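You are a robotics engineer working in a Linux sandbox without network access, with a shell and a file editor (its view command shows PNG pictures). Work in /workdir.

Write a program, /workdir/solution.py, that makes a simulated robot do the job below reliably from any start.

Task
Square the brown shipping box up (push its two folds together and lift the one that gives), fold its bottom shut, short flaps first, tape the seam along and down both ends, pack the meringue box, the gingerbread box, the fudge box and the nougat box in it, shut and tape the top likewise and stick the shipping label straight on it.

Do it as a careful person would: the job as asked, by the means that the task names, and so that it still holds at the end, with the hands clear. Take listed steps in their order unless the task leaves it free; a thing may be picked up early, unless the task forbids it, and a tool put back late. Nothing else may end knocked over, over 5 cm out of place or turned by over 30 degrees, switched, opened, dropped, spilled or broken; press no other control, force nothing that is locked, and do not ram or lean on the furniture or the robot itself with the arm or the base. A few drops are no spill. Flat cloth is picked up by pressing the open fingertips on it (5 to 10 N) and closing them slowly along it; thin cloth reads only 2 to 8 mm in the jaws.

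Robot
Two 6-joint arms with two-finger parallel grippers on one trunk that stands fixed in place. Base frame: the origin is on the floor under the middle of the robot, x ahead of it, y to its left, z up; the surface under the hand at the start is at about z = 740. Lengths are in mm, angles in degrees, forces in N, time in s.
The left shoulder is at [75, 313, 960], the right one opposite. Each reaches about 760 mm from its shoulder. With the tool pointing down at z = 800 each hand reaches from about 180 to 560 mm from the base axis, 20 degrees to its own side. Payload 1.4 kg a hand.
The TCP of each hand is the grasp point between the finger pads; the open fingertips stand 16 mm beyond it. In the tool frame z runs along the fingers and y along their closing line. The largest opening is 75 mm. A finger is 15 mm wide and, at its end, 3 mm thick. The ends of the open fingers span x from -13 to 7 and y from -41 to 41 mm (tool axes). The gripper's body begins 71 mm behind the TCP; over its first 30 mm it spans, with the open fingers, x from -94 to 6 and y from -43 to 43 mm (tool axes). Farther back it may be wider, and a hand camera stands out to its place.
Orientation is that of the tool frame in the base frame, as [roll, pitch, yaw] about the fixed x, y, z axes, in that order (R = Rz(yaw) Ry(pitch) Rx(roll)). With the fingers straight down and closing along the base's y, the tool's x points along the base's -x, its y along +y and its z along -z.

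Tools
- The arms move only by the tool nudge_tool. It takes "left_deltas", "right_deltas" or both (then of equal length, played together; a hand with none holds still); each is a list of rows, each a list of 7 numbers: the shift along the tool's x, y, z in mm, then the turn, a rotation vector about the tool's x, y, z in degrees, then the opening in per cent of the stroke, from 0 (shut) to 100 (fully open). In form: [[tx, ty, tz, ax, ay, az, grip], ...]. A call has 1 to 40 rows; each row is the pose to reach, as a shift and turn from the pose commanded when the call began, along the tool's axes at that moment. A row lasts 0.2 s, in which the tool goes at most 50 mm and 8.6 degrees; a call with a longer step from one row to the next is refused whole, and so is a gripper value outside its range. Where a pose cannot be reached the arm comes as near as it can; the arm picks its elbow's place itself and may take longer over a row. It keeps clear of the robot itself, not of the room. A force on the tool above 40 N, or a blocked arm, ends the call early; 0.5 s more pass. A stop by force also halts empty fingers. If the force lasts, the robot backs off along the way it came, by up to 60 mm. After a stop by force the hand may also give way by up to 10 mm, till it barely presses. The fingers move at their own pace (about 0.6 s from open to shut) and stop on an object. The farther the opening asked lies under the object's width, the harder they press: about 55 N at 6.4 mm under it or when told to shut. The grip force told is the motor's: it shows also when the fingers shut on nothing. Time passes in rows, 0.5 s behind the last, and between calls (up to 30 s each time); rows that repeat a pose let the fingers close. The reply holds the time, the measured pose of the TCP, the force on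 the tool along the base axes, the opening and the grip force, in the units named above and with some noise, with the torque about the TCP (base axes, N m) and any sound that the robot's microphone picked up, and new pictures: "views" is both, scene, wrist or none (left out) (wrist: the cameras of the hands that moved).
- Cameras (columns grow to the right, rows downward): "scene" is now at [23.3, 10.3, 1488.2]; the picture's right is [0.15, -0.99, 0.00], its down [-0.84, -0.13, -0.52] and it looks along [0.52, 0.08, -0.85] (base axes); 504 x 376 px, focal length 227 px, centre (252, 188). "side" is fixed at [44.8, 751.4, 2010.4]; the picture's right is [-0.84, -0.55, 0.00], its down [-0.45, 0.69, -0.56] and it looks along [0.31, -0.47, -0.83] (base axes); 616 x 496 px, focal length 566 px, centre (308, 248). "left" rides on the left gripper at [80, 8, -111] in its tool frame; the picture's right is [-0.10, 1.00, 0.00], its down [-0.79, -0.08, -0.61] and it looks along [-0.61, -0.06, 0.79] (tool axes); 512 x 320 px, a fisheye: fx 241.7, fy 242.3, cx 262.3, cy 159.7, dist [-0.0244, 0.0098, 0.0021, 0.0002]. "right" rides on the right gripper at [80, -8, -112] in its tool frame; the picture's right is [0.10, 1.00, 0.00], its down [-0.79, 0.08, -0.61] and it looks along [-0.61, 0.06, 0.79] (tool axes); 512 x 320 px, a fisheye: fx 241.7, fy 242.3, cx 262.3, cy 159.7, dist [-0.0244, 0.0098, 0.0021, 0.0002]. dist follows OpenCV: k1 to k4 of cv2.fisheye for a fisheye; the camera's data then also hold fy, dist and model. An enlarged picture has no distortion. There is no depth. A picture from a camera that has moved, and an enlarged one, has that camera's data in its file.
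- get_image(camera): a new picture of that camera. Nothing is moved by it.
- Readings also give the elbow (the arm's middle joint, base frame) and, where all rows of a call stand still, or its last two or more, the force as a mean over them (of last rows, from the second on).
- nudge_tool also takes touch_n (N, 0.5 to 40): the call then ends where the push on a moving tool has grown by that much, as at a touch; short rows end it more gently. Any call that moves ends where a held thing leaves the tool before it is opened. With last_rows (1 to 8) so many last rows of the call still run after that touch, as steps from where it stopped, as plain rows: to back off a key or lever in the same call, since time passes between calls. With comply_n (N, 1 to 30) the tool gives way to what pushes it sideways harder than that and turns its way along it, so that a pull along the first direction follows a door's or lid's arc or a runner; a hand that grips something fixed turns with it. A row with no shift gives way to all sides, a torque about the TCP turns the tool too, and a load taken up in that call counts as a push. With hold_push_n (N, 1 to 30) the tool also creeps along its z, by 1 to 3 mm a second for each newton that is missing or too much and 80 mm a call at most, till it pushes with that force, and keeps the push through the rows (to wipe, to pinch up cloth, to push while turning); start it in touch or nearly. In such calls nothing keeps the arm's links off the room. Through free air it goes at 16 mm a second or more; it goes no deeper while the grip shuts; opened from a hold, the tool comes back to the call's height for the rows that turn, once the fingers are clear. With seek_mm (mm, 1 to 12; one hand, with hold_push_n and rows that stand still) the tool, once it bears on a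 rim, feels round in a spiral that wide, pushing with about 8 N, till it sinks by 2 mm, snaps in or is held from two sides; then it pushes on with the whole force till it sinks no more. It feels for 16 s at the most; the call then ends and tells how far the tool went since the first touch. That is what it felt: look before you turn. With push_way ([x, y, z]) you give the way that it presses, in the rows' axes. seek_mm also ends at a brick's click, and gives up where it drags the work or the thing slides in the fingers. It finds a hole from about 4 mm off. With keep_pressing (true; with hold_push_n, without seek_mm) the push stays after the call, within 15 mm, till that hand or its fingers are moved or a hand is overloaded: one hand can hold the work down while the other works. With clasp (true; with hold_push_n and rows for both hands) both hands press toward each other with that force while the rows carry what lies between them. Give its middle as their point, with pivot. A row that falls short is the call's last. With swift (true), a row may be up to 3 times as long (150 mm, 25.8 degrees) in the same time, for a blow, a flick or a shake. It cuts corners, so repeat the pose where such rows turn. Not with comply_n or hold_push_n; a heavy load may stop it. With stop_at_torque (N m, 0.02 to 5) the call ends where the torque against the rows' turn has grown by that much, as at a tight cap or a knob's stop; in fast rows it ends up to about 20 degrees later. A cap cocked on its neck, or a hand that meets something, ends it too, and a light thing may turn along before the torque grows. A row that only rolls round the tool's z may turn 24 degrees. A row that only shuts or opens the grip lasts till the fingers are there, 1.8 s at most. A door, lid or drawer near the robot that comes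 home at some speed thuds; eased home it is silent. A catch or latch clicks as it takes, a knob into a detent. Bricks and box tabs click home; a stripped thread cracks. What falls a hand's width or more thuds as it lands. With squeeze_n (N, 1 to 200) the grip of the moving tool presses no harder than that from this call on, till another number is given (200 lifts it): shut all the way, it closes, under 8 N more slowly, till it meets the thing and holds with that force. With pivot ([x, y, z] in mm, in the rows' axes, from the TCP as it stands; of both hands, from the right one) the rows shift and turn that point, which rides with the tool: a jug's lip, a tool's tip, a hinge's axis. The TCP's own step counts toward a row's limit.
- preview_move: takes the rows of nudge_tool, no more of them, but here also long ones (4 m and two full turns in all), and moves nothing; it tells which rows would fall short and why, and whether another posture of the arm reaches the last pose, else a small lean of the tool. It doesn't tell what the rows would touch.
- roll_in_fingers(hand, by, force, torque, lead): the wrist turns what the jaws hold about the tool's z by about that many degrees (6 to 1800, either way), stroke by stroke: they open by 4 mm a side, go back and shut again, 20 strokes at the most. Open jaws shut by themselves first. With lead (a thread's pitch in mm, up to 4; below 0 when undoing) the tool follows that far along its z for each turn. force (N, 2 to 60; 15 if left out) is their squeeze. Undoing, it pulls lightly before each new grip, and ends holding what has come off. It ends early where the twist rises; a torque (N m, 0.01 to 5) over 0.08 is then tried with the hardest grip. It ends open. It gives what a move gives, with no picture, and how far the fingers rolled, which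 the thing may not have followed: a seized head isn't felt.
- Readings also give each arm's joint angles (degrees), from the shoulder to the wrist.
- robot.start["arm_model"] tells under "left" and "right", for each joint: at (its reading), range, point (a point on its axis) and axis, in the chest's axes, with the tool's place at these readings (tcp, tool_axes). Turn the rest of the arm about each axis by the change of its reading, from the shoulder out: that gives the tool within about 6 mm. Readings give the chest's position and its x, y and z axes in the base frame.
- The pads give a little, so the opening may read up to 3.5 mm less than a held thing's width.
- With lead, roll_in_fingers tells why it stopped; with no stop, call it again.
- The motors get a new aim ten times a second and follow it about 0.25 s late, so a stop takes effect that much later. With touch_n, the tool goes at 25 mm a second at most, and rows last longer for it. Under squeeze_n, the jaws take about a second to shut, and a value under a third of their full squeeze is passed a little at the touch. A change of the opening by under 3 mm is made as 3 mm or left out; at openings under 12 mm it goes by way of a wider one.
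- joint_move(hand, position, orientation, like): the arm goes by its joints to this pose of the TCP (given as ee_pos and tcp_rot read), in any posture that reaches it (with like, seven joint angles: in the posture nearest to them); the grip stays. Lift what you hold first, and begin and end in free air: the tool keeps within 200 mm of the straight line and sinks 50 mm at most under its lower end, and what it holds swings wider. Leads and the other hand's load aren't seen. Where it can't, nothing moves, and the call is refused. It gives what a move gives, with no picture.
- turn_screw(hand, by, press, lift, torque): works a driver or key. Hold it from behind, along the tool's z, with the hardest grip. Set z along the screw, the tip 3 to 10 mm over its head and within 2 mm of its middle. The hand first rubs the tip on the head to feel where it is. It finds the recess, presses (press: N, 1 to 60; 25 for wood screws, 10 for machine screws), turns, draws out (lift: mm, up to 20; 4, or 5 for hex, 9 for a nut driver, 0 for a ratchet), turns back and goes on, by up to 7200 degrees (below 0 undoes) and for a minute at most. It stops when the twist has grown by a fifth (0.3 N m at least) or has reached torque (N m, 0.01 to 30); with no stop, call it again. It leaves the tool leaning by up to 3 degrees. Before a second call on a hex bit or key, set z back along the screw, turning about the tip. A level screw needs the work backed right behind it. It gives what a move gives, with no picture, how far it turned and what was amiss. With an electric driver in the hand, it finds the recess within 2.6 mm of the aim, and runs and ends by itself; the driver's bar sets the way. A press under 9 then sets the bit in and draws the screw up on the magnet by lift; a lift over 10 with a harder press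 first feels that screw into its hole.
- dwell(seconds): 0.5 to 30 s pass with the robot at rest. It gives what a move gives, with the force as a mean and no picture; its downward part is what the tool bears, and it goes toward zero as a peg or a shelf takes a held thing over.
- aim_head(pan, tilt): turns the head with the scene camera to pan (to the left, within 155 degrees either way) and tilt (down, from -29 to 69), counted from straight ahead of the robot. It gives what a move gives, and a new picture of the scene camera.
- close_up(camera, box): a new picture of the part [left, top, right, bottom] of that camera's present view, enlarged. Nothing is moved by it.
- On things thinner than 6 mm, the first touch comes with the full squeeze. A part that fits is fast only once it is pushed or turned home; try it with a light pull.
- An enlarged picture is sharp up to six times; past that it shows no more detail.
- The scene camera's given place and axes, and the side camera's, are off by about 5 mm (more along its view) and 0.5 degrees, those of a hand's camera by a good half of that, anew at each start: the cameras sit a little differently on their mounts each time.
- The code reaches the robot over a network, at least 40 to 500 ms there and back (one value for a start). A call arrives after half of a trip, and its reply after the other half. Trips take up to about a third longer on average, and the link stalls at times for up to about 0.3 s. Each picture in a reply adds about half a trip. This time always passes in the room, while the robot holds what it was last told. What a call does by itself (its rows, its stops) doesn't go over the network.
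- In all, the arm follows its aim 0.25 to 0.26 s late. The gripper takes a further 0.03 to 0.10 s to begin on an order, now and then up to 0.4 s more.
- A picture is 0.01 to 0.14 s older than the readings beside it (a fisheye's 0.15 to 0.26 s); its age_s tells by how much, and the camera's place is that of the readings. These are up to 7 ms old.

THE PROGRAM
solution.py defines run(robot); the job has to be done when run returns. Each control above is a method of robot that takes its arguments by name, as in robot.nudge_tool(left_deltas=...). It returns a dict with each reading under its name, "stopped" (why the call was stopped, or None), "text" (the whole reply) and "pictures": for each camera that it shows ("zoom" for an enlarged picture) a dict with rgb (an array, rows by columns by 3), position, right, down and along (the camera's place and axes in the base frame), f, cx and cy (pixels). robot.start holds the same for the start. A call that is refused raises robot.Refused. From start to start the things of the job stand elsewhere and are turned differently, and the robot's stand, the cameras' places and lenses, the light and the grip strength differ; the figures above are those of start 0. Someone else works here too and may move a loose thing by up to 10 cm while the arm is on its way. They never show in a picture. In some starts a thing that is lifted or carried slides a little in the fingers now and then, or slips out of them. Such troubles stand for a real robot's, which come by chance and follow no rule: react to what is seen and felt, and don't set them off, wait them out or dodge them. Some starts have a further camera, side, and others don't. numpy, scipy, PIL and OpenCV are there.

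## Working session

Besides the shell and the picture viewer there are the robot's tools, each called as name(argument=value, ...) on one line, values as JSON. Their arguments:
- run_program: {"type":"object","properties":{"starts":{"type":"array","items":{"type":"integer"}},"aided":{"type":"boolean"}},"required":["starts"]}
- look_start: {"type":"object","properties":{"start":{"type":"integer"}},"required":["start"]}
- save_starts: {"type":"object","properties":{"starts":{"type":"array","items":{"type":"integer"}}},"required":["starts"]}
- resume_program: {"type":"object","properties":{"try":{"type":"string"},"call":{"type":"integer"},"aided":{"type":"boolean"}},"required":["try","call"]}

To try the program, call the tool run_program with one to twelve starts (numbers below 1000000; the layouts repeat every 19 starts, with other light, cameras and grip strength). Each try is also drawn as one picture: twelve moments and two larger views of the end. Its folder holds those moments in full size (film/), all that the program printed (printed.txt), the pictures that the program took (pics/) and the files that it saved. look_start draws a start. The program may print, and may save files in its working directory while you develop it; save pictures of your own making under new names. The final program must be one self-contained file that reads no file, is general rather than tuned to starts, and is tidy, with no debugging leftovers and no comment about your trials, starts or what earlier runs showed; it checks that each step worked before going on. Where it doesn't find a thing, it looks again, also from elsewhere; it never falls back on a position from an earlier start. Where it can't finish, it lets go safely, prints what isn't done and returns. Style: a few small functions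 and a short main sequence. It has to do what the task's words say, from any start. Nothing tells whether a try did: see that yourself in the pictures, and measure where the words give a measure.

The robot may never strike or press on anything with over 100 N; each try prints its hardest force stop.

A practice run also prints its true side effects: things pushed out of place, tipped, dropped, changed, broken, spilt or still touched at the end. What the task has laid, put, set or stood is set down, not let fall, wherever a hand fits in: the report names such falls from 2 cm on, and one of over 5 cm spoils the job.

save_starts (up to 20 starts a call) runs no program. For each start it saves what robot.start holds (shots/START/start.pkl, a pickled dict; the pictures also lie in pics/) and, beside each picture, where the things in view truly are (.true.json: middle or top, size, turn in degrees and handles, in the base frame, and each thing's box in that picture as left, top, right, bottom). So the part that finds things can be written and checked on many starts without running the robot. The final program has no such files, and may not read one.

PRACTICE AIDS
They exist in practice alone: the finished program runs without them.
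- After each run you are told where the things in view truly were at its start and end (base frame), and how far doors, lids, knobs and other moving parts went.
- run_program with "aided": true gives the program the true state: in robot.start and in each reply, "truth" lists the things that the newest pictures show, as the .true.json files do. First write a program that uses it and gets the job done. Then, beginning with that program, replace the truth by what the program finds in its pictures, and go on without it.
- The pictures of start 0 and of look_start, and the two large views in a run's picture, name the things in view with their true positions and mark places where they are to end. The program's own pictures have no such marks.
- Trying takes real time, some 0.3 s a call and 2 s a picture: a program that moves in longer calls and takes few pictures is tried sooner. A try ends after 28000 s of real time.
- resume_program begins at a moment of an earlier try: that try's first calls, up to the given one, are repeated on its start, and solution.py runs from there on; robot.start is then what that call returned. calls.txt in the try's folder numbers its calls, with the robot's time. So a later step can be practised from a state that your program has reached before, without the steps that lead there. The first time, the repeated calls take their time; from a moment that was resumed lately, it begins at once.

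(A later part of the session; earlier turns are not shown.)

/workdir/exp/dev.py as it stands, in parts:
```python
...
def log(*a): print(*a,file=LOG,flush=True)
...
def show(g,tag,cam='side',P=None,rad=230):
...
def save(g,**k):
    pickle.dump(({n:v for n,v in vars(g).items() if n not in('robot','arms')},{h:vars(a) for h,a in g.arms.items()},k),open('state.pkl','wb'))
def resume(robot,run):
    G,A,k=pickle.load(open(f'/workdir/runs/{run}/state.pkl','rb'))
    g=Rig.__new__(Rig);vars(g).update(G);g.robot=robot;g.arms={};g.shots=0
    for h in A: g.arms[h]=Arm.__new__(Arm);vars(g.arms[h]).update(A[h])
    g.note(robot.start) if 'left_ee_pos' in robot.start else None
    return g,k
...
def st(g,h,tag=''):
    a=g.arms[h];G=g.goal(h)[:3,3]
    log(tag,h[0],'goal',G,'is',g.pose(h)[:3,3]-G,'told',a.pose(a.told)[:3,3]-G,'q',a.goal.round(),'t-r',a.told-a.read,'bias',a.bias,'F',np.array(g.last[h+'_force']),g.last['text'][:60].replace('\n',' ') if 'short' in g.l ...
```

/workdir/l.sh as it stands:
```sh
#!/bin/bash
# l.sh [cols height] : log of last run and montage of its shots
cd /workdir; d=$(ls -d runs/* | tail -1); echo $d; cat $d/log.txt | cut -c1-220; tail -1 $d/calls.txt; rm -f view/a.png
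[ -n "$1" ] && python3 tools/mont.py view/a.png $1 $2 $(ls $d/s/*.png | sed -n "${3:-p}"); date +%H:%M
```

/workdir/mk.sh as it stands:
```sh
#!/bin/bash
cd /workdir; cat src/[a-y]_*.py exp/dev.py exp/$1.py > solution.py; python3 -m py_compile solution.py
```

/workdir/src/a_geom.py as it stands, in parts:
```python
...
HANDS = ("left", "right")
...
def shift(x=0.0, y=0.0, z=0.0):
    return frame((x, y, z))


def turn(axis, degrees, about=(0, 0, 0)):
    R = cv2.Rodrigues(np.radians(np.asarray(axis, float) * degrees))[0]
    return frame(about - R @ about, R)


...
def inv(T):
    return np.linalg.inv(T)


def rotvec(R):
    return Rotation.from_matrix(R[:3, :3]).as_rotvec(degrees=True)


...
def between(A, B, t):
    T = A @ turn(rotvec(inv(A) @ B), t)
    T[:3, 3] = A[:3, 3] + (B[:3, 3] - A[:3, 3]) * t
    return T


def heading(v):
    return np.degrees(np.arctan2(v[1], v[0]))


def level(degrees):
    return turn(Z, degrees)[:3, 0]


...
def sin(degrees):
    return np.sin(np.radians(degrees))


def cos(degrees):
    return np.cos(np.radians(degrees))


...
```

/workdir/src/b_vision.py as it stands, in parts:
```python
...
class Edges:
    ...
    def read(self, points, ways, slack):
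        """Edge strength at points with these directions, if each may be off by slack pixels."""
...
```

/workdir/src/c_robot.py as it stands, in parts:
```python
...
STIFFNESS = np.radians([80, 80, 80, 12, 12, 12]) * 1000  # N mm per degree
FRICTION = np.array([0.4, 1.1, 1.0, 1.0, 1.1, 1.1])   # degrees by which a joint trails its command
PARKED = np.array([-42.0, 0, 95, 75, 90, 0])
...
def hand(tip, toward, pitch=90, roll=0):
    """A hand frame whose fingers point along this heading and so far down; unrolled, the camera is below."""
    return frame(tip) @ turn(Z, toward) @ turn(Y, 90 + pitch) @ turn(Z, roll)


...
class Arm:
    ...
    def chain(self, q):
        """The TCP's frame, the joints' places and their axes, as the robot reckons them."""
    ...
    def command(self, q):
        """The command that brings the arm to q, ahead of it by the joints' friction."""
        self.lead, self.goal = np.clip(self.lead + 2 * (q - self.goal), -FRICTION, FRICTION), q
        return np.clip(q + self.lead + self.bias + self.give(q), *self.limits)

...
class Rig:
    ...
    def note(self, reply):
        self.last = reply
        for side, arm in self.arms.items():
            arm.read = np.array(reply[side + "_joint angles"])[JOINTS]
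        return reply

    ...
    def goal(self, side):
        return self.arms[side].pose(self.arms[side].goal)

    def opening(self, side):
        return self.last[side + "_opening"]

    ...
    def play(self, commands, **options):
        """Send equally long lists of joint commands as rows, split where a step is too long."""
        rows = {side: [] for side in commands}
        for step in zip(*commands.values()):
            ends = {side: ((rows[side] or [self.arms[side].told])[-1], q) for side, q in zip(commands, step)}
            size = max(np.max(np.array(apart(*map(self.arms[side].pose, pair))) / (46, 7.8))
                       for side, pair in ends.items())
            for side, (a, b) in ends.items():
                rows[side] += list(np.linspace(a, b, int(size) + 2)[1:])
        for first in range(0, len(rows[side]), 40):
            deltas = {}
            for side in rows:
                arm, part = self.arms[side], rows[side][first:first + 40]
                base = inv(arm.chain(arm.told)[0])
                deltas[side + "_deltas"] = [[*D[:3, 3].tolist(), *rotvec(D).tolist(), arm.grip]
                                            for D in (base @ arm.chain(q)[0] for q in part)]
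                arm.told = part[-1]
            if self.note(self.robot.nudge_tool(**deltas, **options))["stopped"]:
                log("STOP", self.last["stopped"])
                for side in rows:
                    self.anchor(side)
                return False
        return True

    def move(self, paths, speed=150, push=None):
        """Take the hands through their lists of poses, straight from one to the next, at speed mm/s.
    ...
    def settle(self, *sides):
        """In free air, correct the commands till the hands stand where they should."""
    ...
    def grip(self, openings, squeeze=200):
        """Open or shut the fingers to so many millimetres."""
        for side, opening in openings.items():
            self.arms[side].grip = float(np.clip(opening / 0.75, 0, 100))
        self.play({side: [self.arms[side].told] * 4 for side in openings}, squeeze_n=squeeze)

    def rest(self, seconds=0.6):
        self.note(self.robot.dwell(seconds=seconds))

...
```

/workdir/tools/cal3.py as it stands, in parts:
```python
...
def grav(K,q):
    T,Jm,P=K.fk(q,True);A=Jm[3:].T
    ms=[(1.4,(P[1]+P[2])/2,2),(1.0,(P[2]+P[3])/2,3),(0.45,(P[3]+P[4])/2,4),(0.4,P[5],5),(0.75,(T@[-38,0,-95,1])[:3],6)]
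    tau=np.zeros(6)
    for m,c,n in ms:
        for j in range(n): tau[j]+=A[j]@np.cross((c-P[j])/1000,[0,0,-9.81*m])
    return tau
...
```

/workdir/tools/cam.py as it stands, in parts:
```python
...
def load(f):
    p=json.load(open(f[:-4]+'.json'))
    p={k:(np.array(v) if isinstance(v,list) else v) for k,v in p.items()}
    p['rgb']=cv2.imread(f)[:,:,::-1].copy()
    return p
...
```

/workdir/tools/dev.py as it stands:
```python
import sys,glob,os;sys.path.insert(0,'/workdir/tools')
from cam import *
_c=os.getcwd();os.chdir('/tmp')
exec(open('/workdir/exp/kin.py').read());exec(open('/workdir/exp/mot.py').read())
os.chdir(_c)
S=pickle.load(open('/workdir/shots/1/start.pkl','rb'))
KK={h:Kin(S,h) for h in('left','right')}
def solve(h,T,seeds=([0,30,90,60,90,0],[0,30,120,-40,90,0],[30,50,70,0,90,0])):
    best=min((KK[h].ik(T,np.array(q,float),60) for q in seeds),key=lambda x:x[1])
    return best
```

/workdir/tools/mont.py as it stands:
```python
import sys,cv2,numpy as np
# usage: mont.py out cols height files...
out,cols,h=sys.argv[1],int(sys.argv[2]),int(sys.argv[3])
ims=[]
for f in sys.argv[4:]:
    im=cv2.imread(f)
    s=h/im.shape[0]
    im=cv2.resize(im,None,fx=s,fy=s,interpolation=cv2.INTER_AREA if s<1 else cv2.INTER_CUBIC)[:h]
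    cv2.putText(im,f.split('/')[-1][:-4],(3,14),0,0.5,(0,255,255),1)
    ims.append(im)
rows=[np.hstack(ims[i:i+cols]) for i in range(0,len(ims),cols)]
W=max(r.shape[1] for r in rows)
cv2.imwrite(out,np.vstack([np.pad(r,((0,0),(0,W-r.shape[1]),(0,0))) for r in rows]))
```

resume_program(try="017_start1", call=72)

```text
start 1: the program ran to its end; ended at 190 s after 36 calls; force stops 0; side effects: none; picture: runs/020_start1/film.png
truly, at the start (base frame, mm): meringue box middle [409.0, 337.0, 761.0], turned -169.0 degrees; brown shipping box inside top [433.0, 180.0, 823.0], turned -90.0 degrees; gingerbread box middle [401.0, 509.0, 757.0], turned -46.0 degrees; fudge box middle [491.0, -370.0, 755.0], turned 93.0 degrees; nougat box middle [379.0, -408.0, 754.0], turned 130.0 degrees; shipping label middle [583.0, 400.0, 815.0], turned -90.0 degrees; short toadstool stem middle [448.0, -570.0, 777.0], turned -90.0 degrees; tall toadstool stem middle [498.0, -620.0, 788.0], turned -90.0 degrees; chocolate fir middle [548.0, -570.0, 795.0], turned -90.0 degrees; red tape gun middle [486.0, -204.0, 769.0], turned -2.0 degrees; short toadstool stem middle [448.0, -670.0, 777.0], turned -90.0 degrees; chocolate fir middle [548.0, -620.0, 795.0], turned -90.0 degrees; cake pillar middle [598.0, -570.0, 801.0], turned -90.0 degrees; drying block middle [523.0, -645.0, 754.0], turned -90.0 degrees; chocolate fir middle [548.0, -670.0, 795.0], turned -90.0 degrees; cake pillar middle [598.0, -620.0, 801.0], turned -90.0 degrees
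truly, at the end (base frame, mm): brown shipping box middle [478.0, 180.0, 742.0], turned -90.0 degrees; meringue box middle [409.0, 337.0, 761.0], turned -169.0 degrees; brown shipping box inside top [433.0, 180.0, 823.0], turned -90.0 degrees; gingerbread box middle [401.0, 509.0, 757.0], turned -46.0 degrees; fudge box middle [491.0, -370.0, 755.0], turned 93.0 degrees; shipping label middle [583.0, 400.0, 815.0], turned -90.0 degrees; brown shipping box left bottom flap middle [391.0, 210.0, 748.0], turned to 0.0 degrees (shut 90.0, open 0.0); brown shipping box front bottom flap middle [387.0, 180.0, 742.0], turned to 0.0 degrees (shut 90.0, open 0.0); brown shipping box right bottom flap middle [391.0, -10.0, 745.0], turned to -0.0 degrees (shut 90.0, open 0.0); brown shipping box back bottom flap middle [387.0, 20.0, 751.0], turned to 0.0 degrees (shut 90.0, open 0.0); brown shipping box left wall middle [478.0, 210.0, 748.0], turned to 2.0 degrees (shut 90.0, open 0.0); brown shipping box right wall middle [478.0, -10.0, 745.0], turned to 2.0 degrees (shut 90.0, open 0.0); brown shipping box back wall middle [478.0, 20.0, 751.0], turned to 178.0 degrees (shut 90.0, open 0.0); brown shipping box left top flap middle [566.0, 210.0, 748.0], turned to 0.0 degrees (shut 90.0, open 0.0); brown shipping box right top flap middle [565.0, -10.0, 745.0], turned to -0.0 degrees (shut 90.0, open 0.0); red tape gun middle [486.0, -204.0, 769.0], turned -2.0 degrees
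truly, parts that move: brown shipping box left bottom flap turns from 90 (shut) to 0 (open) degrees: 0 at the start, 0 to 0 on the way, 0 at the end; brown shipping box front bottom flap turns from 90 (shut) to 0 (open) degrees: 0 at the start, 0 to 0 on the way, 0 at the end; brown shipping box right bottom flap turns from 90 (shut) to 0 (open) degrees: -0 at the start, -0 to -0 on the way, -0 at the end; brown shipping box back bottom flap turns from 90 (shut) to 0 (open) degrees: 0 at the start, 0 to 0 on the way, 0 at the end; brown shipping box left wall turns from 90 (shut) to 0 (open) degrees: 2 at the start, 2 to 2 on the way, 2 at the end; brown shipping box right wall turns from 90 (shut) to 0 (open) degrees: 2 at the start, 2 to 2 on the way, 2 at the end; brown shipping box back wall turns from 90 (shut) to 0 (open) degrees: 178 at the start, 178 to 178 on the way, 178 at the end; brown shipping box left top flap turns from 90 (shut) to 0 (open) degrees: 0 at the start, 0 to 0 on the way, 0 at the end
```

```bash
cd /workdir; ./l.sh | sed 's/  */ /g'
```

```text
runs/020_start1
860 l goal [319.4 195.2 860. ] is [-5.8 4.3 -7.2] told [-5.1 -2. -8.9] q [ 40. -19. 161. -2. 107. -69.] t-r [ 0.3 0.6 0.5 -1.9 -1.2 -2. ] bias [0. 0. 0. 0. 0. 0.] F [0.9 1. 3.9] 
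756 l goal [319.4 195.2 756. ] is [-16. 10.7 -11.4] told [-7.2 -0.2 -5.1] q [ 40. 25. 168. -54. 107. -69.] t-r [ 0. 0.7 0. -4.4 -1. -1. ] bias [0. 0. 0. 0. 0. 0.] F [ 1. -1.8 1.3] 
settled l goal [319.4 195.2 756. ] is [-2.7 3.5 0.5] told [-1.6 1.2 4.8] q [ 40. 25. 168. -54. 107. -69.] t-r [ 0.7 -0.4 0.3 -1.2 0.9 0.8] bias [ 0.2 0.1 0. 0.1 -0. -0.1] F [ 2.7 -0.8 -4.6] 
 l goal [319.4 195.2 750. ] is [-6.8 5.7 -4.4] told [-5.2 4.3 -3.5] q [ 40. 29. 168. -57. 107. -69.] t-r [ 0.5 0.7 -0.2 -1.1 0.9 0.8] bias [ 0.2 0.1 0. 0.1 -0. -0.1] F [1.2 3.4 4.6] 
 l goal [319.4 195.2 746. ] is [-6. 5.2 -2.5] told [-3.2 2.6 -2.8] q [ 40. 31. 168. -59. 107. -69.] t-r [ 0.4 1.2 -0.5 -1.4 0.7 0.8] bias [ 0.2 0.1 0. 0.1 -0. -0.1] F [0.3 1.8 6.5] 
 l goal [319.4 195.2 742. ] is [-5. 6. 0.4] told [-0.8 0.5 -2. ] q [ 40. 33. 168. -60. 107. -69.] t-r [ 0.3 1.7 -1.2 -1.4 0.1 0.8] bias [ 0.2 0.1 0. 0.1 -0. -0.1] F [-4.6 0.8 12.6] 
 l goal [319.4 195.2 738. ] is [-4.1 5.7 4.4] told [ 2. -1.8 -1.3] q [ 40. 35. 167. -62. 107. -69.] t-r [-0.6 1.9 -1.9 -0.6 -1.5 0.8] bias [ 0.2 0.1 0. 0.1 -0. -0.1] F [-10.2 -0.9 14.6] 
 l goal [319.4 195.2 734. ] is [-2.7 5. 8. ] told [ 3.8 -3.3 -0.8] q [ 40. 37. 167. -64. 107. -69.] t-r [-0.8 2.2 -2.5 0.1 -2. 0.7] bias [ 0.2 0.1 0. 0.1 -0. -0.1] F [-13.3 2.6 21.3] 
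 l goal [319.4 195.2 760. ] is [-4.8 4.5 -0.1] told [-6.7 5.6 -0.2] q [ 40. 23. 168. -52. 107. -69.] t-r [-0.4 -1. 0.2 1.1 -0.7 0.7] bias [ 0.2 0.1 0. 0.1 -0. -0.1] F [-0.1 -1.1 -6.9] 
860 r goal [319.1 -34.8 860. ] is [ 0.2 2.3 -0.5] told [ 0.3 11.2 -1.4] q [ 64. 15. 134. -4. 126. -56.] t-r [ 0.4 0.9 -0.8 -0.8 -0.7 -0.7] bias [0. 0. 0. 0. 0. 0.] F [-2.2 -2.9 1.1] 
756 r goal [319.1 -34.8 756. ] is [-5.1 -7.4 -1.8] told [-3.5 3.6 -6.4] q [ 64. 38. 136. -29. 126. -56.] t-r [ 0.3 2. -0.6 -3.7 -0.8 -0.8] bias [0. 0. 0. 0. 0. 0.] F [-1.1 -1.1 3.2] time: 169.4 left_ee_pos: [315.9, 
settled r goal [319.1 -34.8 756. ] is [3.4 6.1 4.8] told [ -7.6 -26.3 -20.5] q [ 64. 38. 136. -29. 126. -56.] t-r [-0.4 2.8 0.8 4.7 1.3 0.9] bias [-0. 1.5 -0.3 2. 0.1 -0.1] F [-1.3 -0.2 3.3] time: 173.9 left_
 r goal [319.1 -34.9 750. ] is [ 3.3 5.8 10.2] told [ -3.5 -18.2 -16.2] q [ 64. 39. 136. -30. 126. -56.] t-r [-0.4 4.1 0.2 1.4 1.3 0.9] bias [-0. 1.5 -0.3 2. 0.1 -0.1] F [-0.7 -1. 2.3] 
 r goal [319.1 -34.9 746. ] is [ 3.3 5.8 14.2] told [ -2.5 -16.3 -15.3] q [ 64. 40. 136. -31. 126. -56.] t-r [-0.4 5.1 -0.3 0.6 1.3 0.9] bias [-0. 1.5 -0.3 2. 0.1 -0.1] F [-0.3 -1.5 4.4] 
 r goal [319.1 -34.9 742. ] is [ 3.2 5.8 18.1] told [ -1.4 -14.1 -14.4] q [ 64. 41. 136. -32. 126. -56.] t-r [-0.4 6.1 -0.8 -0.2 1.3 0.8] bias [-0. 1.5 -0.3 2. 0.1 -0.1] F [-1.2 0.3 3.8] 
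 r goal [319.1 -34.9 738. ] is [ 3.2 5.8 22.1] told [ -0.2 -11.8 -13.4] q [ 64. 42. 136. -33. 126. -56.] t-r [-0.4 7.1 -1.4 -1. 1.3 0.8] bias [-0. 1.5 -0.3 2. 0.1 -0.1] F [ 0. -0.7 2.6] 
 r goal [319.1 -34.9 734. ] is [ 3.2 5.8 26.1] told [ 1.1 -9.2 -12.3] q [ 64. 43. 135. -34. 126. -56.] t-r [-0.4 8.1 -2. -1.8 1.3 0.8] bias [-0. 1.5 -0.3 2. 0.1 -0.1] F [ 0.5 -0.2 2.8] 
 r goal [319.1 -34.8 760. ] is [-3. -6.8 19.8] told [ -3.8 -18.7 -7.8] q [ 64. 37. 136. -28. 126. -56.] t-r [-0.4 6. -1.2 -1.4 1.3 1. ] bias [-0. 1.5 -0.3 2. 0.1 -0.1] F [ 2.2 4.2 -6. ] 
time: 189.9
left_ee_pos: [315.2, 204.0, 772.4]
left_tcp_rot: [136.8, -0.3, 77.7]
left_force: [0.4, -1.7, -5.5]
left_mean force: [-0.04, -1.17, -6.01]
left_wrist_torque: [0.05, -0.17, 0.0]
left_opening: 0.0
left_gripper_force: 39.5
left_joint angles: [40.6, 23.2, 0.0, 169.1, -51.8, 109.2, -68.8]
left_elbow: [154.0, 219.2, 1202.8]
right_ee_pos: [327.7, -45.8, 787.8]
right_tcp_rot: [-131.9, -5.2, -73.8]
right_force: [2.2, 4.2, -6.0]
right_mean force: [2.79, 4.03, -5.37]
right_wrist_torque: [0.08, 0.02, 0.14]
right_opening: 0.0
right_gripper_force: 40.3
right_joint angles: [63.7, 31.3, 0.0, 138.2, -24.0, 126.1, -56.3]
right_elbow: [129.9, -158.9, 1185.7]
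chest position: [-0.1, -0.1, 959.9]
chest axes: [[1.0, 0.0, 0.0], [0.0, 1.0, 0.0], [0.0, 0.0, 1.0]]
head pan, tilt: [0.0, 54.9]
108 189.9 s dwell
07:46
```

```bash
cd /workdir; cat >> exp/dev.py <<'E'
def preview(g,h,Ts):
    a=g.arms[h];base=inv(a.chain(a.told)[0]);q=a.goal;rows=[]
    for T in Ts:
        q,m=a.solve(T,q)
        if m>2: return None
        D=base@a.chain(q)[0];rows.append([*D[:3,3].tolist(),*rotvec(D).tolist(),a.grip])
    return g.robot.preview_move(**{h+'_deltas':rows})
E
cat > exp/e12.py <<'E'
def run(robot):
    g,k=resume(robot,'017_start1');h='right'
    r=preview(g,h,[hand((319,-35,860),15,40,-90),hand((319,-35,742),15,40,-90)]);log(r)
    r=preview(g,h,[hand((200,0,860),15,60,0),hand((200,0,742),15,60,0)]);log(r)
    for tw,p,ro in((15,40,-90),(0,65,0),(45,90,0),(60,45,0)):
        log(tw,p,ro)
        for x in(140,200,260,320):
            s=''
            for y in(120,40,-40,-120,-200):
                r=preview(g,h,[hand((x+60,-200,860),tw,p,ro),hand((x,y,800),tw,p,ro),hand((x,y,745),tw,p,ro)])
                s+=' -' if r is None else ' x' if 'short' in r['text'] and 'none' not in r['text'].lower() else ' o'
            log(x,s)
    log(r)
E
./mk.sh e12
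```

```text
(no output)
```

resume_program(try="017_start1", call=72)

```text
start 1: the program ran to its end; ended at 164 s after 75 calls; force stops 0; side effects: none; picture: runs/021_start1/film.png
truly, at the start (base frame, mm): meringue box middle [409.0, 337.0, 761.0], turned -169.0 degrees; brown shipping box inside top [433.0, 180.0, 823.0], turned -90.0 degrees; gingerbread box middle [401.0, 509.0, 757.0], turned -46.0 degrees; fudge box middle [491.0, -370.0, 755.0], turned 93.0 degrees; nougat box middle [379.0, -408.0, 754.0], turned 130.0 degrees; shipping label middle [583.0, 400.0, 815.0], turned -90.0 degrees; short toadstool stem middle [448.0, -570.0, 777.0], turned -90.0 degrees; tall toadstool stem middle [498.0, -620.0, 788.0], turned -90.0 degrees; chocolate fir middle [548.0, -570.0, 795.0], turned -90.0 degrees; red tape gun middle [486.0, -204.0, 769.0], turned -2.0 degrees; short toadstool stem middle [448.0, -670.0, 777.0], turned -90.0 degrees; chocolate fir middle [548.0, -620.0, 795.0], turned -90.0 degrees; cake pillar middle [598.0, -570.0, 801.0], turned -90.0 degrees; drying block middle [523.0, -645.0, 754.0], turned -90.0 degrees; chocolate fir middle [548.0, -670.0, 795.0], turned -90.0 degrees; cake pillar middle [598.0, -620.0, 801.0], turned -90.0 degrees
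truly, at the end (base frame, mm): brown shipping box middle [478.0, 180.0, 742.0], turned -90.0 degrees; meringue box middle [409.0, 337.0, 761.0], turned -169.0 degrees; brown shipping box inside top [433.0, 180.0, 823.0], turned -90.0 degrees; gingerbread box middle [401.0, 509.0, 757.0], turned -46.0 degrees; fudge box middle [491.0, -370.0, 755.0], turned 93.0 degrees; nougat box middle [379.0, -408.0, 754.0], turned 130.0 degrees; shipping label middle [583.0, 400.0, 815.0], turned -90.0 degrees; short toadstool stem middle [448.0, -570.0, 777.0], turned -90.0 degrees; short toadstool stem middle [448.0, -670.0, 777.0], turned -90.0 degrees; tall toadstool stem middle [498.0, -620.0, 788.0], turned -90.0 degrees; chocolate fir middle [548.0, -570.0, 795.0], turned -90.0 degrees; chocolate fir middle [548.0, -620.0, 795.0], turned -90.0 degrees; brown shipping box left bottom flap middle [391.0, 210.0, 748.0], turned to 0.0 degrees (shut 90.0, open 0.0); drying block middle [523.0, -645.0, 754.0], turned -90.0 degrees; chocolate fir middle [548.0, -670.0, 795.0], turned -90.0 degrees; cake pillar middle [598.0, -570.0, 801.0], turned -90.0 degrees
truly, parts that move: brown shipping box left bottom flap turns from 90 (shut) to 0 (open) degrees: 0 at the start, 0 to 0 on the way, 0 at the end
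```

```bash
cd /workdir; cut -c1-900 $(ls -d runs/* | tail -1)/log.txt; python3 - <<'E'
import json
for s in range(19):
    T={t['name']:t for f in('scene','side','left','right') if __import__('os').path.exists(f'/workdir/shots/{s}/pics/000_{f}.true.json') for t in json.load(open(f'/workdir/shots/{s}/pics/000_{f}.true.json'))['things']}
    import numpy as np
    i=T.get('brown shipping box inside')
    if i:
        a=np.radians(i['yaw']+90);c=np.array(i['top'][:2])+45*np.array([np.cos(a),np.sin(a)])+80*np.array([np.sin(a),-np.cos(a)])
        print(s,c.round(),i['yaw']+90,end=' | ')
E
```

```text
{'stopped': None, 'text': "right hand would fall short: row 2 (row 2: the arm would meet the robot's body; short by 11.0 mm and 0.0 degrees; no clear posture reaches the last pose from here; it does with the tool turned by [-10.0, 8.0, -9.0] degrees about the base axes)", 'right hand would fall short': "row 2 (row 2: the arm would meet the robot's body; short by 11.0 mm and 0.0 degrees; no clear posture reaches the last pose from here; it does with the tool turned by [-10.0, 8.0, -9.0] degrees about the base axes)", 'pictures': {}}
{'stopped': None, 'text': "right hand would fall short: row 2 (row 2: the arm would meet the robot's body; short by 60.0 mm and 0.0 degrees; no clear posture reaches the last pose from here; it does with the tool turned by [-9.0, 29.0, -2.0] degrees about the base axes)", 'right hand would fall short': "row 2 (row 2: the arm would meet the robot's body; short by 60.0 mm and 0.0 degrees; no clear posture reaches the last pose from here; it does with the tool turned by [-9.0, 29.0, -2.0] degrees about the base axes)", 'pictures': {}}
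15 40 -90
140  x x x x x
200  x x x x -
260  x x x x -
320  x x x x x
0 65 0
140  x x x x x
200  x x x x x
260  x x x x x
320  o o o o o
45 90 0
140  x x x x x
200  o o o o o
260  o o o o o
320  - o o o o
60 45 0
140  x x x - -
200  x x x - -
260  o o o o o
320  o o o o o
{'stopped': None, 'text': 'every row is in reach', 'every row is in reach': '', 'pictures': {}}
0 [466.   5.] -29.0 | 1 [478. 100.] 0.0 | 2 [366.  55.] 7.0 | 3 [444. -25.] 11.0 | 4 [378. -50.] 0.0 | 5 [374. -71.] 28.0 | 6 [ 359. -114.] -29.0 | 7 [514. 104.] -13.0 | 8 [ 426. -157.] 13.0 | 9 [438.  53.] -34.0 | 10 [271.  66.] 8.0 | 11 [428.  50.] 0.0 | 12 [447. -40.] 16.0 | 13 [347.  32.] -1.0 | 14 [466.  -9.] 17.0 | 15 [428.  50.] 0.0 | 16 [486. -31.] -4.0 | 17 [469. -58.] 16.0 | 18 [378.  50.] 0.0 | 
```

```bash
cd /workdir
python3 - <<'E'
s=open('/workdir/src/c_robot.py').read()
s=s.replace('''            if self.note(self.robot.nudge_tool(**deltas, **options))["stopped"]:
                log("STOP", self.last["stopped"])
''','''            reply = self.note(self.robot.nudge_tool(**deltas, **options))
            if reply["stopped"] or "short" in reply["text"]:
                log("STOP", reply["stopped"], [line for line in reply["text"].splitlines() if "short" in line])
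''')
open('/workdir/src/c_robot.py','w').write(s)
E
cat >> exp/dev.py <<'E'
def leaning(tip,yaw,tilt,pitch):
    return turn(level(yaw),tilt,np.array(tip,float))@hand(tip,yaw,pitch)
E
cat > exp/e10.py <<'E'
def run(robot):
    g,k=resume(robot,'017_start1');B=k['box'];c=B[:3,3];yaw=heading(B[:3,0])+90
    f,l=level(yaw),level(yaw+90)
    P=lambda a,b,z:np.r_[(c+a*f+(190-b)*l)[:2],z]
    Lh=lambda a,z:hand(P(a,110,z),yaw-15,55,90)
    Rh=lambda b,z:leaning(P(-35,b,z),yaw,30,80)
    g.grip({'left':0,'right':0})
    g.move({'left':Lh(-145,860),'right':Rh(395,860)})
    g.move({'left':Lh(-145,765),'right':Rh(395,765)});g.settle(*HANDS)
    C=P(-30,220,780)
    g.move({'left':Lh(-140,749)},speed=60);g.settle('left')
    g.move({'left':Lh(-126,749)},speed=20);st(g,'left')
    g.move({'left':Lh(-126,746)},speed=20,push={'left':-8*Z});st(g,'left')
    g.move({'right':Rh(392,744)},speed=40);g.settle('right');st(g,'right')
    g.move({'right':Rh(370,743)},speed=20);show(g,'Rin',P=C);st(g,'right')
    for th in(5,10,20,30,45,60,75,90):
        g.move({'right':Rh(220+148*cos(th),741+148*sin(th))},speed=30);show(g,'th%d'%th,P=C)
    g.rest();save(g,box=B)
E
./mk.sh e10
```

```text
(no output)
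```

resume_program(try="017_start1", call=72, aided=true)

```text
start 1: the program ran to its end; ended at 184 s after 32 calls; force stops 0; side effects: order left bottom is still touched; picture: runs/022_start1/film.png
truly, at the start (base frame, mm): meringue box middle [409.0, 337.0, 761.0], turned -169.0 degrees; brown shipping box inside top [433.0, 180.0, 823.0], turned -90.0 degrees; gingerbread box middle [401.0, 509.0, 757.0], turned -46.0 degrees; fudge box middle [491.0, -370.0, 755.0], turned 93.0 degrees; nougat box middle [379.0, -408.0, 754.0], turned 130.0 degrees; shipping label middle [583.0, 400.0, 815.0], turned -90.0 degrees; short toadstool stem middle [448.0, -570.0, 777.0], turned -90.0 degrees; tall toadstool stem middle [498.0, -620.0, 788.0], turned -90.0 degrees; chocolate fir middle [548.0, -570.0, 795.0], turned -90.0 degrees; red tape gun middle [486.0, -204.0, 769.0], turned -2.0 degrees; short toadstool stem middle [448.0, -670.0, 777.0], turned -90.0 degrees; chocolate fir middle [548.0, -620.0, 795.0], turned -90.0 degrees; cake pillar middle [598.0, -570.0, 801.0], turned -90.0 degrees; drying block middle [523.0, -645.0, 754.0], turned -90.0 degrees; chocolate fir middle [548.0, -670.0, 795.0], turned -90.0 degrees; cake pillar middle [598.0, -620.0, 801.0], turned -90.0 degrees
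truly, at the end (base frame, mm): brown shipping box middle [483.0, 181.0, 742.0], turned -89.0 degrees; meringue box middle [409.0, 337.0, 761.0], turned -169.0 degrees; brown shipping box inside top [438.0, 181.0, 823.0], turned -89.0 degrees; gingerbread box middle [401.0, 509.0, 757.0], turned -46.0 degrees; fudge box middle [491.0, -370.0, 755.0], turned 93.0 degrees; shipping label middle [583.0, 400.0, 815.0], turned -90.0 degrees; brown shipping box front bottom flap middle [391.0, 180.0, 742.0], turned to -0.1 degrees (shut 90.0, open 0.0); brown shipping box left bottom flap middle [395.0, 210.0, 748.0], turned to 0.6 degrees (shut 90.0, open 0.0); brown shipping box left wall middle [482.0, 211.0, 748.0], turned to 2.0 degrees (shut 90.0, open 0.0); brown shipping box back bottom flap middle [393.0, 20.0, 751.0], turned to 0.0 degrees (shut 90.0, open 0.0); brown shipping box back wall middle [484.0, 21.0, 751.0], turned to 178.0 degrees (shut 90.0, open 0.0); brown shipping box right bottom flap middle [397.0, -10.0, 745.0], turned to -0.0 degrees (shut 90.0, open 0.0); brown shipping box right wall middle [485.0, -9.0, 745.0], turned to 2.0 degrees (shut 90.0, open 0.0); brown shipping box back top flap middle [576.0, 22.0, 751.0], turned to 0.0 degrees (shut 90.0, open 0.0); brown shipping box right top flap middle [572.0, -8.0, 745.0], turned to -0.0 degrees (shut 90.0, open 0.0); brown shipping box left top flap middle [570.0, 212.0, 748.0], turned to 0.0 degrees (shut 90.0, open 0.0)
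truly, parts that move: brown shipping box left bottom flap turns from 90 (shut) to 0 (open) degrees: 0 at the start, 0 to 0.6 on the way, 0.6 at the end; brown shipping box front bottom flap turns from 90 (shut) to 0 (open) degrees: 0 at the start, -0.1 to 0 on the way, -0.1 at the end; brown shipping box right wall turns from 90 (shut) to 0 (open) degrees: 2 at the start, 2 to 2 on the way, 2 at the end; brown shipping box right bottom flap turns from 90 (shut) to 0 (open) degrees: -0 at the start, -0 to -0 on the way, -0 at the end; brown shipping box back wall turns from 90 (shut) to 0 (open) degrees: 178 at the start, 178 to 178 on the way, 178 at the end; brown shipping box back bottom flap turns from 90 (shut) to 0 (open) degrees: 0 at the start, 0 to 0 on the way, 0 at the end; brown shipping box left wall turns from 90 (shut) to 0 (open) degrees: 2 at the start, 2 to 2 on the way, 2 at the end; brown shipping box right top flap turns from 90 (shut) to 0 (open) degrees: -0 at the start, -0 to -0 on the way, -0 at the end
```

```bash
cd /workdir; ./l.sh 5 250 | sed 's/  */ /g'
```

```text
runs/022_start1
 l goal [338.4 175.2 749. ] is [ 3.4 -3.6 3.3] told [ 2.2 -2.1 -4. ] q [ 39. 23. 157. -33. 104. -68.] t-r [-0.7 1.3 -0.8 1. -1.3 -1. ] bias [ 0. 0.3 -0. -0.4 0.2 0.1] F [-5.6 0.7 6.2] 
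 l goal [338.4 175.1 746. ] is [ 3.3 -4.4 3.6] told [-22.3 6.9 -23.9] q [ 39. 24. 157. -34. 104. -68.] t-r [-0.7 3.3 0.2 3.5 -3.6 0.4] bias [ 0. 0.3 -0. -0.4 0.2 0.1] F [-8. -0.4 18.3] 
 r goal [ 429. -107. 744.] is [ 0. -0.7 0.5] told [-6.9 3.6 -9.5] q [ 15. 46. 100. 19. 66. 20.] t-r [ 0.5 1.3 0.8 -1.4 -0.6 0.6] bias [ 0. 0. 0. -0.7 0. 0.2] F [ 1. -0.4 4. ] 
Rin | bw=178 lw=2 rw=2 | in [437.0, 181.0, 824.0] -89.0 | tips [343.7 171.1 749.8] [435.4 -95. 741.5]
 r goal [429. -85. 743.] is [ 6.4 -10. -1.6] told [ 8.9 3.9 -4. ] q [18. 47. 98. 18. 67. 23.] t-r [ 1.4 1.1 -0.9 -1.6 -0.2 1.7] bias [ 0. 0. 0. -0.7 0. 0.2] F [-8.4 -5.9 3.4] 
th5 | bw=178 lw=2 rw=2 | in [437.0, 181.0, 824.0] -89.0 | tips [343.7 171.1 749.8] [433.7 -94.6 742.8]
th10 | bw=178 lw=2 rw=2 | in [437.0, 181.0, 824.0] -89.0 | tips [344. 170.9 750. ] [433.5 -85.6 760.1]
th20 | bw=178 lw=2 rw=2 | in [438.0, 181.0, 824.0] -89.0 | tips [344. 170.9 750. ] [433. -79.1 784.8]
th30 | bw=178 lw=2 rw=2 | in [438.0, 181.0, 824.0] -89.0 | tips [344. 170.9 750. ] [432.2 -66.7 807.8]
th45 | bw=178 lw=2 rw=2 | in [438.0, 181.0, 824.0] -89.0 | tips [344.6 170.3 750.4] [431.3 -40.8 839.6]
th60 | bw=178 lw=2 rw=2 | in [438.0, 181.0, 823.0] -89.0 | tips [344.4 170.6 749.9] [431.2 -8.7 865.8]
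th75 | bw=178 lw=2 rw=2 | in [438.0, 181.0, 823.0] -89.0 | tips [344.4 170.6 749.9] [431.4 27.7 886. ]
th90 | bw=178 lw=2 rw=2 | in [438.0, 181.0, 823.0] -89.0 | tips [344.4 170.6 749.9] [432.2 66.3 891.8]
104 184.2 s dwell
07:49
```

```bash
cd /workdir; cat > /tmp/f.py <<'E'
import sys;sys.argv=sys.argv[:1];exec(open('/workdir/tools/cal3.py').read())
for d in('016_start3','015_start1','015_start2'):
  out,st,first,z=pickle.load(open(f'runs/{d}/out.pkl','rb'))
  for h in('left','right'):
    if h=='left' and d[:3]=='015': continue
    K=Kin(st,h);Q=np.array([o[1] for o in out if o[0]==h]);C=np.array([o[2] for o in out if o[0]==h]);G=np.array([grav(K,q) for q in Q])
    S=np.diff(C,axis=0);E=(C-Q)[1:];G=G[1:];print(d,h)
    for j in range(6):
        m=np.abs(S[:,j])>4;s=np.sign(S[m,j])
        A=np.c_[s,s*np.abs(G[m,j]),G[m,j],np.ones(m.sum())] if d[:3]=='016' and j else np.c_[s,np.ones(m.sum())]
        x=np.linalg.lstsq(A,E[m,j],rcond=None)[0];print('  ',j,x,'res %.2f'%(A@x-E[m,j]).std(),'G',G[:,j].min().round(1),G[:,j].max().round(1),end='\n' if d[:3]=='016' else '')
E
python3 /tmp/f.py
```

```text
016_start3 left
   0 [ 0.27 -0.02] res 0.28 G 0.0 0.0
   1 [ 0.59  0.06 -0.04  0.25] res 0.31 G -0.2 11.7
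   2 [ 0.25  0.15  0.11 -0.88] res 0.37 G 4.3 6.7
   3 [ 0.79  0.12  0.08 -0.1 ] res 0.40 G -0.3 1.5
   4 [ 0.61  0.7  -0.28  0.01] res 0.17 G 0.0 0.5
   5 [ 0.63 -0.26 -1.08 -0.01] res 0.26 G -0.0 0.0
016_start3 right
   0 [0.2  0.08] res 0.35 G 0.0 0.0
   1 [ 0.05  0.15 -0.03 -0.03] res 0.34 G -0.3 11.6
   2 [ 0.16  0.13  0.2  -1.33] res 0.35 G 4.3 6.7
   3 [ 0.49  0.47 -0.19  0.22] res 0.48 G -0.3 1.5
   4 [ 1.    0.49 -0.08 -0.08] res 0.27 G 0.0 0.5
   5 [ 0.62 -2.82  0.82  0.02] res 0.30 G -0.0 0.0
015_start1 right
   0 [0.3  0.12] res 0.14 G 0.0 0.0   1 [0.87 0.19] res 0.42 G 0.4 10.6   2 [ 0.98 -0.27] res 0.10 G 4.6 6.3   3 [ 0.95 -0.11] res 0.19 G -0.1 1.5   4 [ 0.93 -0.33] res 0.12 G 0.0 0.5   5 [ 0.93 -0.01] res 0.17 G -0.0 0.0015_start2 right
   0 [0.32 0.1 ] res 0.14 G 0.0 0.0   1 [1.   0.04] res 0.49 G 0.4 10.7   2 [ 0.85 -0.05] res 0.27 G 4.6 6.2   3 [ 0.93 -0.19] res 0.38 G -0.1 1.5   4 [ 0.79 -0.29] res 0.18 G 0.0 0.5   5 [ 0.6  -0.08] res 0.21 G -0.0 0.0
```

```bash
cd /workdir; sed -i 's/self.lead + 2 \* (q - self.goal)/self.lead + 6 * (q - self.goal)/; s/^FRICTION = np.array(\[0.4, 1.1, 1.0, 1.0, 1.1, 1.1\])/FRICTION = np.array([0.3, 0.9, 0.9, 0.9, 0.9, 0.7])/' src/c_robot.py; cat >> exp/dev.py <<'E'
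def creep(g,h,T,n):
    A=g.goal(h)
    for i in range(n): g.move({h:between(A,T,(i+1)/n)},speed=20);g.settle(h)
E
cat > exp/e10.py <<'E'
def run(robot):
    g,k=resume(robot,'017_start1');B=k['box'];c=B[:3,3];yaw=heading(B[:3,0])+90
    f,l=level(yaw),level(yaw+90)
    P=lambda a,b,z:np.r_[(c+a*f+(190-b)*l)[:2],z]
    Lh=lambda a,z:hand(P(a,135,z),yaw-10,50,90)
    Rh=lambda b,z:leaning(P(-35,b,z),yaw,35,90)
    g.grip({'left':0,'right':0})
    g.move({'left':Lh(-145,860),'right':Rh(395,860)})
    g.move({'left':Lh(-145,765),'right':Rh(395,765)});g.settle(*HANDS)
    C=P(-30,220,780)
    creep(g,'left',Lh(-138,748),2);st(g,'left')
    creep(g,'left',Lh(-125,748),4);st(g,'left')
    g.move({'left':Lh(-125,746)},speed=20,push={'left':-7*Z});st(g,'left')
    show(g,'pin',P=P(-125,135,745),rad=60)
    creep(g,'right',Rh(390,744),2);st(g,'right')
    g.move({'right':Rh(390,741)},speed=20);st(g,'right')
    g.move({'right':Rh(378,741)},speed=20);st(g,'right');g.move({'right':Rh(378,741)},push={'right':3*l});st(g,'right');show(g,'Rin',P=C)
    for th in(3,6,10,20,30,45,60,75,90):
        g.move({'right':Rh(220+158*cos(th),741+158*sin(th))},speed=30,push={'right':3*(l*cos(th)-Z*sin(th))});show(g,'th%d'%th,P=C)
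    g.rest();save(g,box=B)
E
./mk.sh e10
```

```text
(no output)
```

resume_program(try="017_start1", call=72, aided=true)

```text
start 1: the program ran to its end; ended at 209 s after 53 calls; force stops 0; side effects: none; picture: runs/023_start1/film.png
truly, at the start (base frame, mm): meringue box middle [409.0, 337.0, 761.0], turned -169.0 degrees; brown shipping box inside top [433.0, 180.0, 823.0], turned -90.0 degrees; gingerbread box middle [401.0, 509.0, 757.0], turned -46.0 degrees; fudge box middle [491.0, -370.0, 755.0], turned 93.0 degrees; nougat box middle [379.0, -408.0, 754.0], turned 130.0 degrees; shipping label middle [583.0, 400.0, 815.0], turned -90.0 degrees; short toadstool stem middle [448.0, -570.0, 777.0], turned -90.0 degrees; tall toadstool stem middle [498.0, -620.0, 788.0], turned -90.0 degrees; chocolate fir middle [548.0, -570.0, 795.0], turned -90.0 degrees; red tape gun middle [486.0, -204.0, 769.0], turned -2.0 degrees; short toadstool stem middle [448.0, -670.0, 777.0], turned -90.0 degrees; chocolate fir middle [548.0, -620.0, 795.0], turned -90.0 degrees; cake pillar middle [598.0, -570.0, 801.0], turned -90.0 degrees; drying block middle [523.0, -645.0, 754.0], turned -90.0 degrees; chocolate fir middle [548.0, -670.0, 795.0], turned -90.0 degrees; cake pillar middle [598.0, -620.0, 801.0], turned -90.0 degrees
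truly, at the end (base frame, mm): brown shipping box middle [491.0, 180.0, 742.0], turned -93.0 degrees; meringue box middle [409.0, 337.0, 761.0], turned -169.0 degrees; brown shipping box inside top [446.0, 182.0, 823.0], turned -93.0 degrees; gingerbread box middle [401.0, 509.0, 757.0], turned -46.0 degrees; fudge box middle [491.0, -370.0, 755.0], turned 93.0 degrees; shipping label middle [583.0, 400.0, 815.0], turned -90.0 degrees; brown shipping box front bottom flap middle [400.0, 184.0, 742.0], turned to -0.0 degrees (shut 90.0, open 0.0); brown shipping box left bottom flap middle [405.0, 214.0, 749.0], turned to -0.3 degrees (shut 90.0, open 0.0); brown shipping box back wall middle [483.0, 20.0, 751.0], turned to 178.0 degrees (shut 90.0, open 0.0); brown shipping box back bottom flap middle [392.0, 25.0, 751.0], turned to 0.0 degrees (shut 90.0, open 0.0); brown shipping box right bottom flap middle [394.0, -6.0, 745.0], turned to 0.0 degrees (shut 90.0, open 0.0); brown shipping box right wall middle [482.0, -10.0, 745.0], turned to 2.0 degrees (shut 90.0, open 0.0); brown shipping box left wall middle [492.0, 210.0, 748.0], turned to 2.0 degrees (shut 90.0, open 0.0); brown shipping box back top flap middle [574.0, 16.0, 751.0], turned to 0.0 degrees (shut 90.0, open 0.0); brown shipping box right top flap middle [569.0, -14.0, 745.0], turned to 0.0 degrees (shut 90.0, open 0.0); brown shipping box front top flap middle [582.0, 176.0, 742.0], turned to 0.0 degrees (shut 90.0, open 0.0)
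truly, parts that move: brown shipping box left bottom flap turns from 90 (shut) to 0 (open) degrees: 0 at the start, -0.3 to 0 on the way, -0.3 at the end; brown shipping box front bottom flap turns from 90 (shut) to 0 (open) degrees: 0 at the start, 0 to 0 on the way, -0 at the end; brown shipping box right wall turns from 90 (shut) to 0 (open) degrees: 2 at the start, 2 to 2 on the way, 2 at the end; brown shipping box right bottom flap turns from 90 (shut) to 0 (open) degrees: -0 at the start, -0 to -0 on the way, 0 at the end; brown shipping box back wall turns from 90 (shut) to 0 (open) degrees: 178 at the start, 178 to 178 on the way, 178 at the end; brown shipping box back bottom flap turns from 90 (shut) to 0 (open) degrees: 0 at the start, 0 to 0 on the way, 0 at the end; brown shipping box left wall turns from 90 (shut) to 0 (open) degrees: 2 at the start, 2 to 2 on the way, 2 at the end; brown shipping box right top flap turns from 90 (shut) to 0 (open) degrees: -0 at the start, -0 to -0 on the way, 0 at the end
```

```bash
cd /workdir; ./l.sh 4 280 | sed 's/  */ /g'
```

```text
runs/023_start1
 l goal [326.3 150.2 748. ] is [-2. 3.3 -1.5] told [-2.2 10.1 1. ] q [ 49. 27. 155. -37. 115. -56.] t-r [-0.4 -0.8 0.3 1.1 1. 0.8] bias [-0.1 0.3 -0.2 0.1 0.3 0. ] F [ 0.5 -2. -3.9] 
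 l goal [339.3 150.2 748. ] is [ 0.8 0.8 -0.1] told [ 5.7 -4. 3.6] q [ 46. 28. 153. -36. 114. -59.] t-r [-0.4 -0.8 -0.9 0.8 -0.7 0.5] bias [-0.4 0.2 0.1 -0.3 0.1 -0.4] F [-1.9 0.5 -3.4] 
 l goal [339.3 150.1 746. ] is [-3.6 -1.4 -5. ] told [-16.7 6.9 -22.2] q [ 46. 28. 153. -37. 114. -59.] t-r [-0.5 2.1 -0. 2. -2.1 1.2] bias [-0.4 0.2 0.1 -0.3 0.1 -0.4] F [-4.6 3.2 11.8] 
pin | bw=178 lw=2 rw=2 | in [441.0, 177.0, 823.0] -90.0 | tips [335.8 148.8 741. ] [ 430.7 -109.3 765.7]
 r goal [ 429. -105. 744.] is [1.3 2.1 5.3] told [-13.1 -14.8 -34.9] q [13. 54. 85. 35. 57. 13.] t-r [-0.2 3.4 2.1 -2.3 4.8 1. ] bias [ 0.1 2.1 1. -1.1 3.3 0.4] F [ 1.8 -0.1 12.7] 
 r goal [ 429. -105. 741.] is [1.6 1.4 7.6] told [-13.3 -14.8 -34.9] q [13. 55. 85. 35. 57. 13.] t-r [-0.1 3.8 2. -2.4 4.8 1. ] bias [ 0.1 2.1 1. -1.1 3.3 0.4] F [ 1.3 0.2 15. ] 
 r goal [429. -93. 741.] is [ 4.6 -1.4 3.7] told [ -2.9 -8. -29.5] q [14. 55. 84. 34. 57. 15.] t-r [ 0.6 3.7 0.1 -1.6 3.7 1.2] bias [ 0.1 2.1 1. -1.1 3.3 0.4] F [-9.9 -3.4 11.4] 
 r goal [429. -93. 741.] is [6. 3.4 2.2] told [ -3.1 4.1 -24.4] q [14. 55. 84. 34. 57. 15.] t-r [ 0.9 3.2 -0. -1.4 1.8 1. ] bias [ 0.1 2.1 1. -1.1 3.3 0.4] F [-7.4 -4.1 8.6] 
Rin | bw=178 lw=2 rw=2 | in [442.0, 178.0, 827.0] -90.0 | tips [336.3 149. 741. ] [435. -89.6 743.2]
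th3 | bw=178 lw=2 rw=2 | in [442.0, 179.0, 827.0] -90.0 | tips [335.7 149.6 740.3] [435.4 -89.4 744. ]
th6 | bw=178 lw=2 rw=2 | in [442.0, 179.0, 827.0] -91.0 | tips [335.5 149.1 740.3] [434. -88.6 744.2]
th10 | bw=178 lw=2 rw=2 | in [445.0, 180.0, 827.0] -92.0 | tips [335.5 149.1 740.3] [427.7 -87.8 745.5]
th20 | bw=178 lw=2 rw=2 | in [446.0, 182.0, 823.0] -93.0 | tips [335.6 149.3 740.5] [418.9 -86. 762.9]
th30 | bw=178 lw=2 rw=2 | in [446.0, 182.0, 823.0] -93.0 | tips [335.6 149.3 740.5] [420.8 -76.3 785.4]
th45 | bw=178 lw=2 rw=2 | in [446.0, 182.0, 823.0] -93.0 | tips [335.6 149.3 740.5] [422.7 -53. 812.9]
th60 | bw=178 lw=2 rw=2 | in [446.0, 182.0, 823.0] -93.0 | tips [335.6 149.3 740.5] [425.8 -22.1 838.1]
th75 | bw=178 lw=2 rw=2 | in [446.0, 182.0, 823.0] -93.0 | tips [335.6 149.3 740.5] [429.3 13.2 856.8]
th90 | bw=178 lw=2 rw=2 | in [446.0, 182.0, 823.0] -93.0 | tips [335.6 149.3 740.5] [430.1 49.5 858.1]
125 209.3 s dwell
07:51
```

```bash
cd /workdir; cat > exp/e9.py <<'E'
def run(robot):
    g,k=resume(robot,'017_start1');B=k['box'];c=B[:3,3];yaw=heading(B[:3,0])+90
    f,l=level(yaw),level(yaw+90)
    P=lambda a,b,z:np.r_[(c+a*f+b*l)[:2],z]
    ol,orr,t=4.5,17,22
    Lh=lambda b,z:leaning(P(-30,b,z),yaw,-t,86)@shift(y=ol/2+2.5)
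    Rh=lambda b,z:leaning(P(-30,-b,z),yaw,t,86)@shift(y=-orr/2-2.5)
    ol,orr=5.7,20
    g.grip({'left':ol,'right':orr});log(g.opening('left'),g.opening('right'))
    g.move({'left':Lh(196,860),'right':Rh(196,860)})
    g.move({'left':Lh(196,765),'right':Rh(196,770)},speed=80);g.settle(*HANDS)
    def S(tag):
        show(g,tag,P=c+Z*20);st(g,'left');st(g,'right')
    S('above')
    g.move({'left':Lh(196,744),'right':Rh(196,749.4)},speed=30)
    g.move({'left':Lh(196,744),'right':Rh(196,749.4)},push={'left':-3*Z,'right':-3*Z});S('down')
    for F in(8,18,28):
        g.move({'left':Lh(190,744),'right':Rh(190,749.4)},push={'left':-F*l-3*Z,'right':F*l-3*Z});S('F%d'%F)
    for z in(5,15,30):
        g.move({'left':Lh(190,744),'right':Rh(190-z/6,749.4+z)},push={'left':-F*l-3*Z,'right':F*l});S('z%d'%z)
    g.rest();save(g,box=B)
E
./mk.sh e9; sed -i "s/,'q',a.goal.round(),'t-r',a.told-a.read,'bias',a.bias,'F',np.array(g.last\[h+'_force'\]).*/,'F',np.array(g.last[h+'_force']))/" exp/dev.py; ./mk.sh e9
```

```text
(no output)
```

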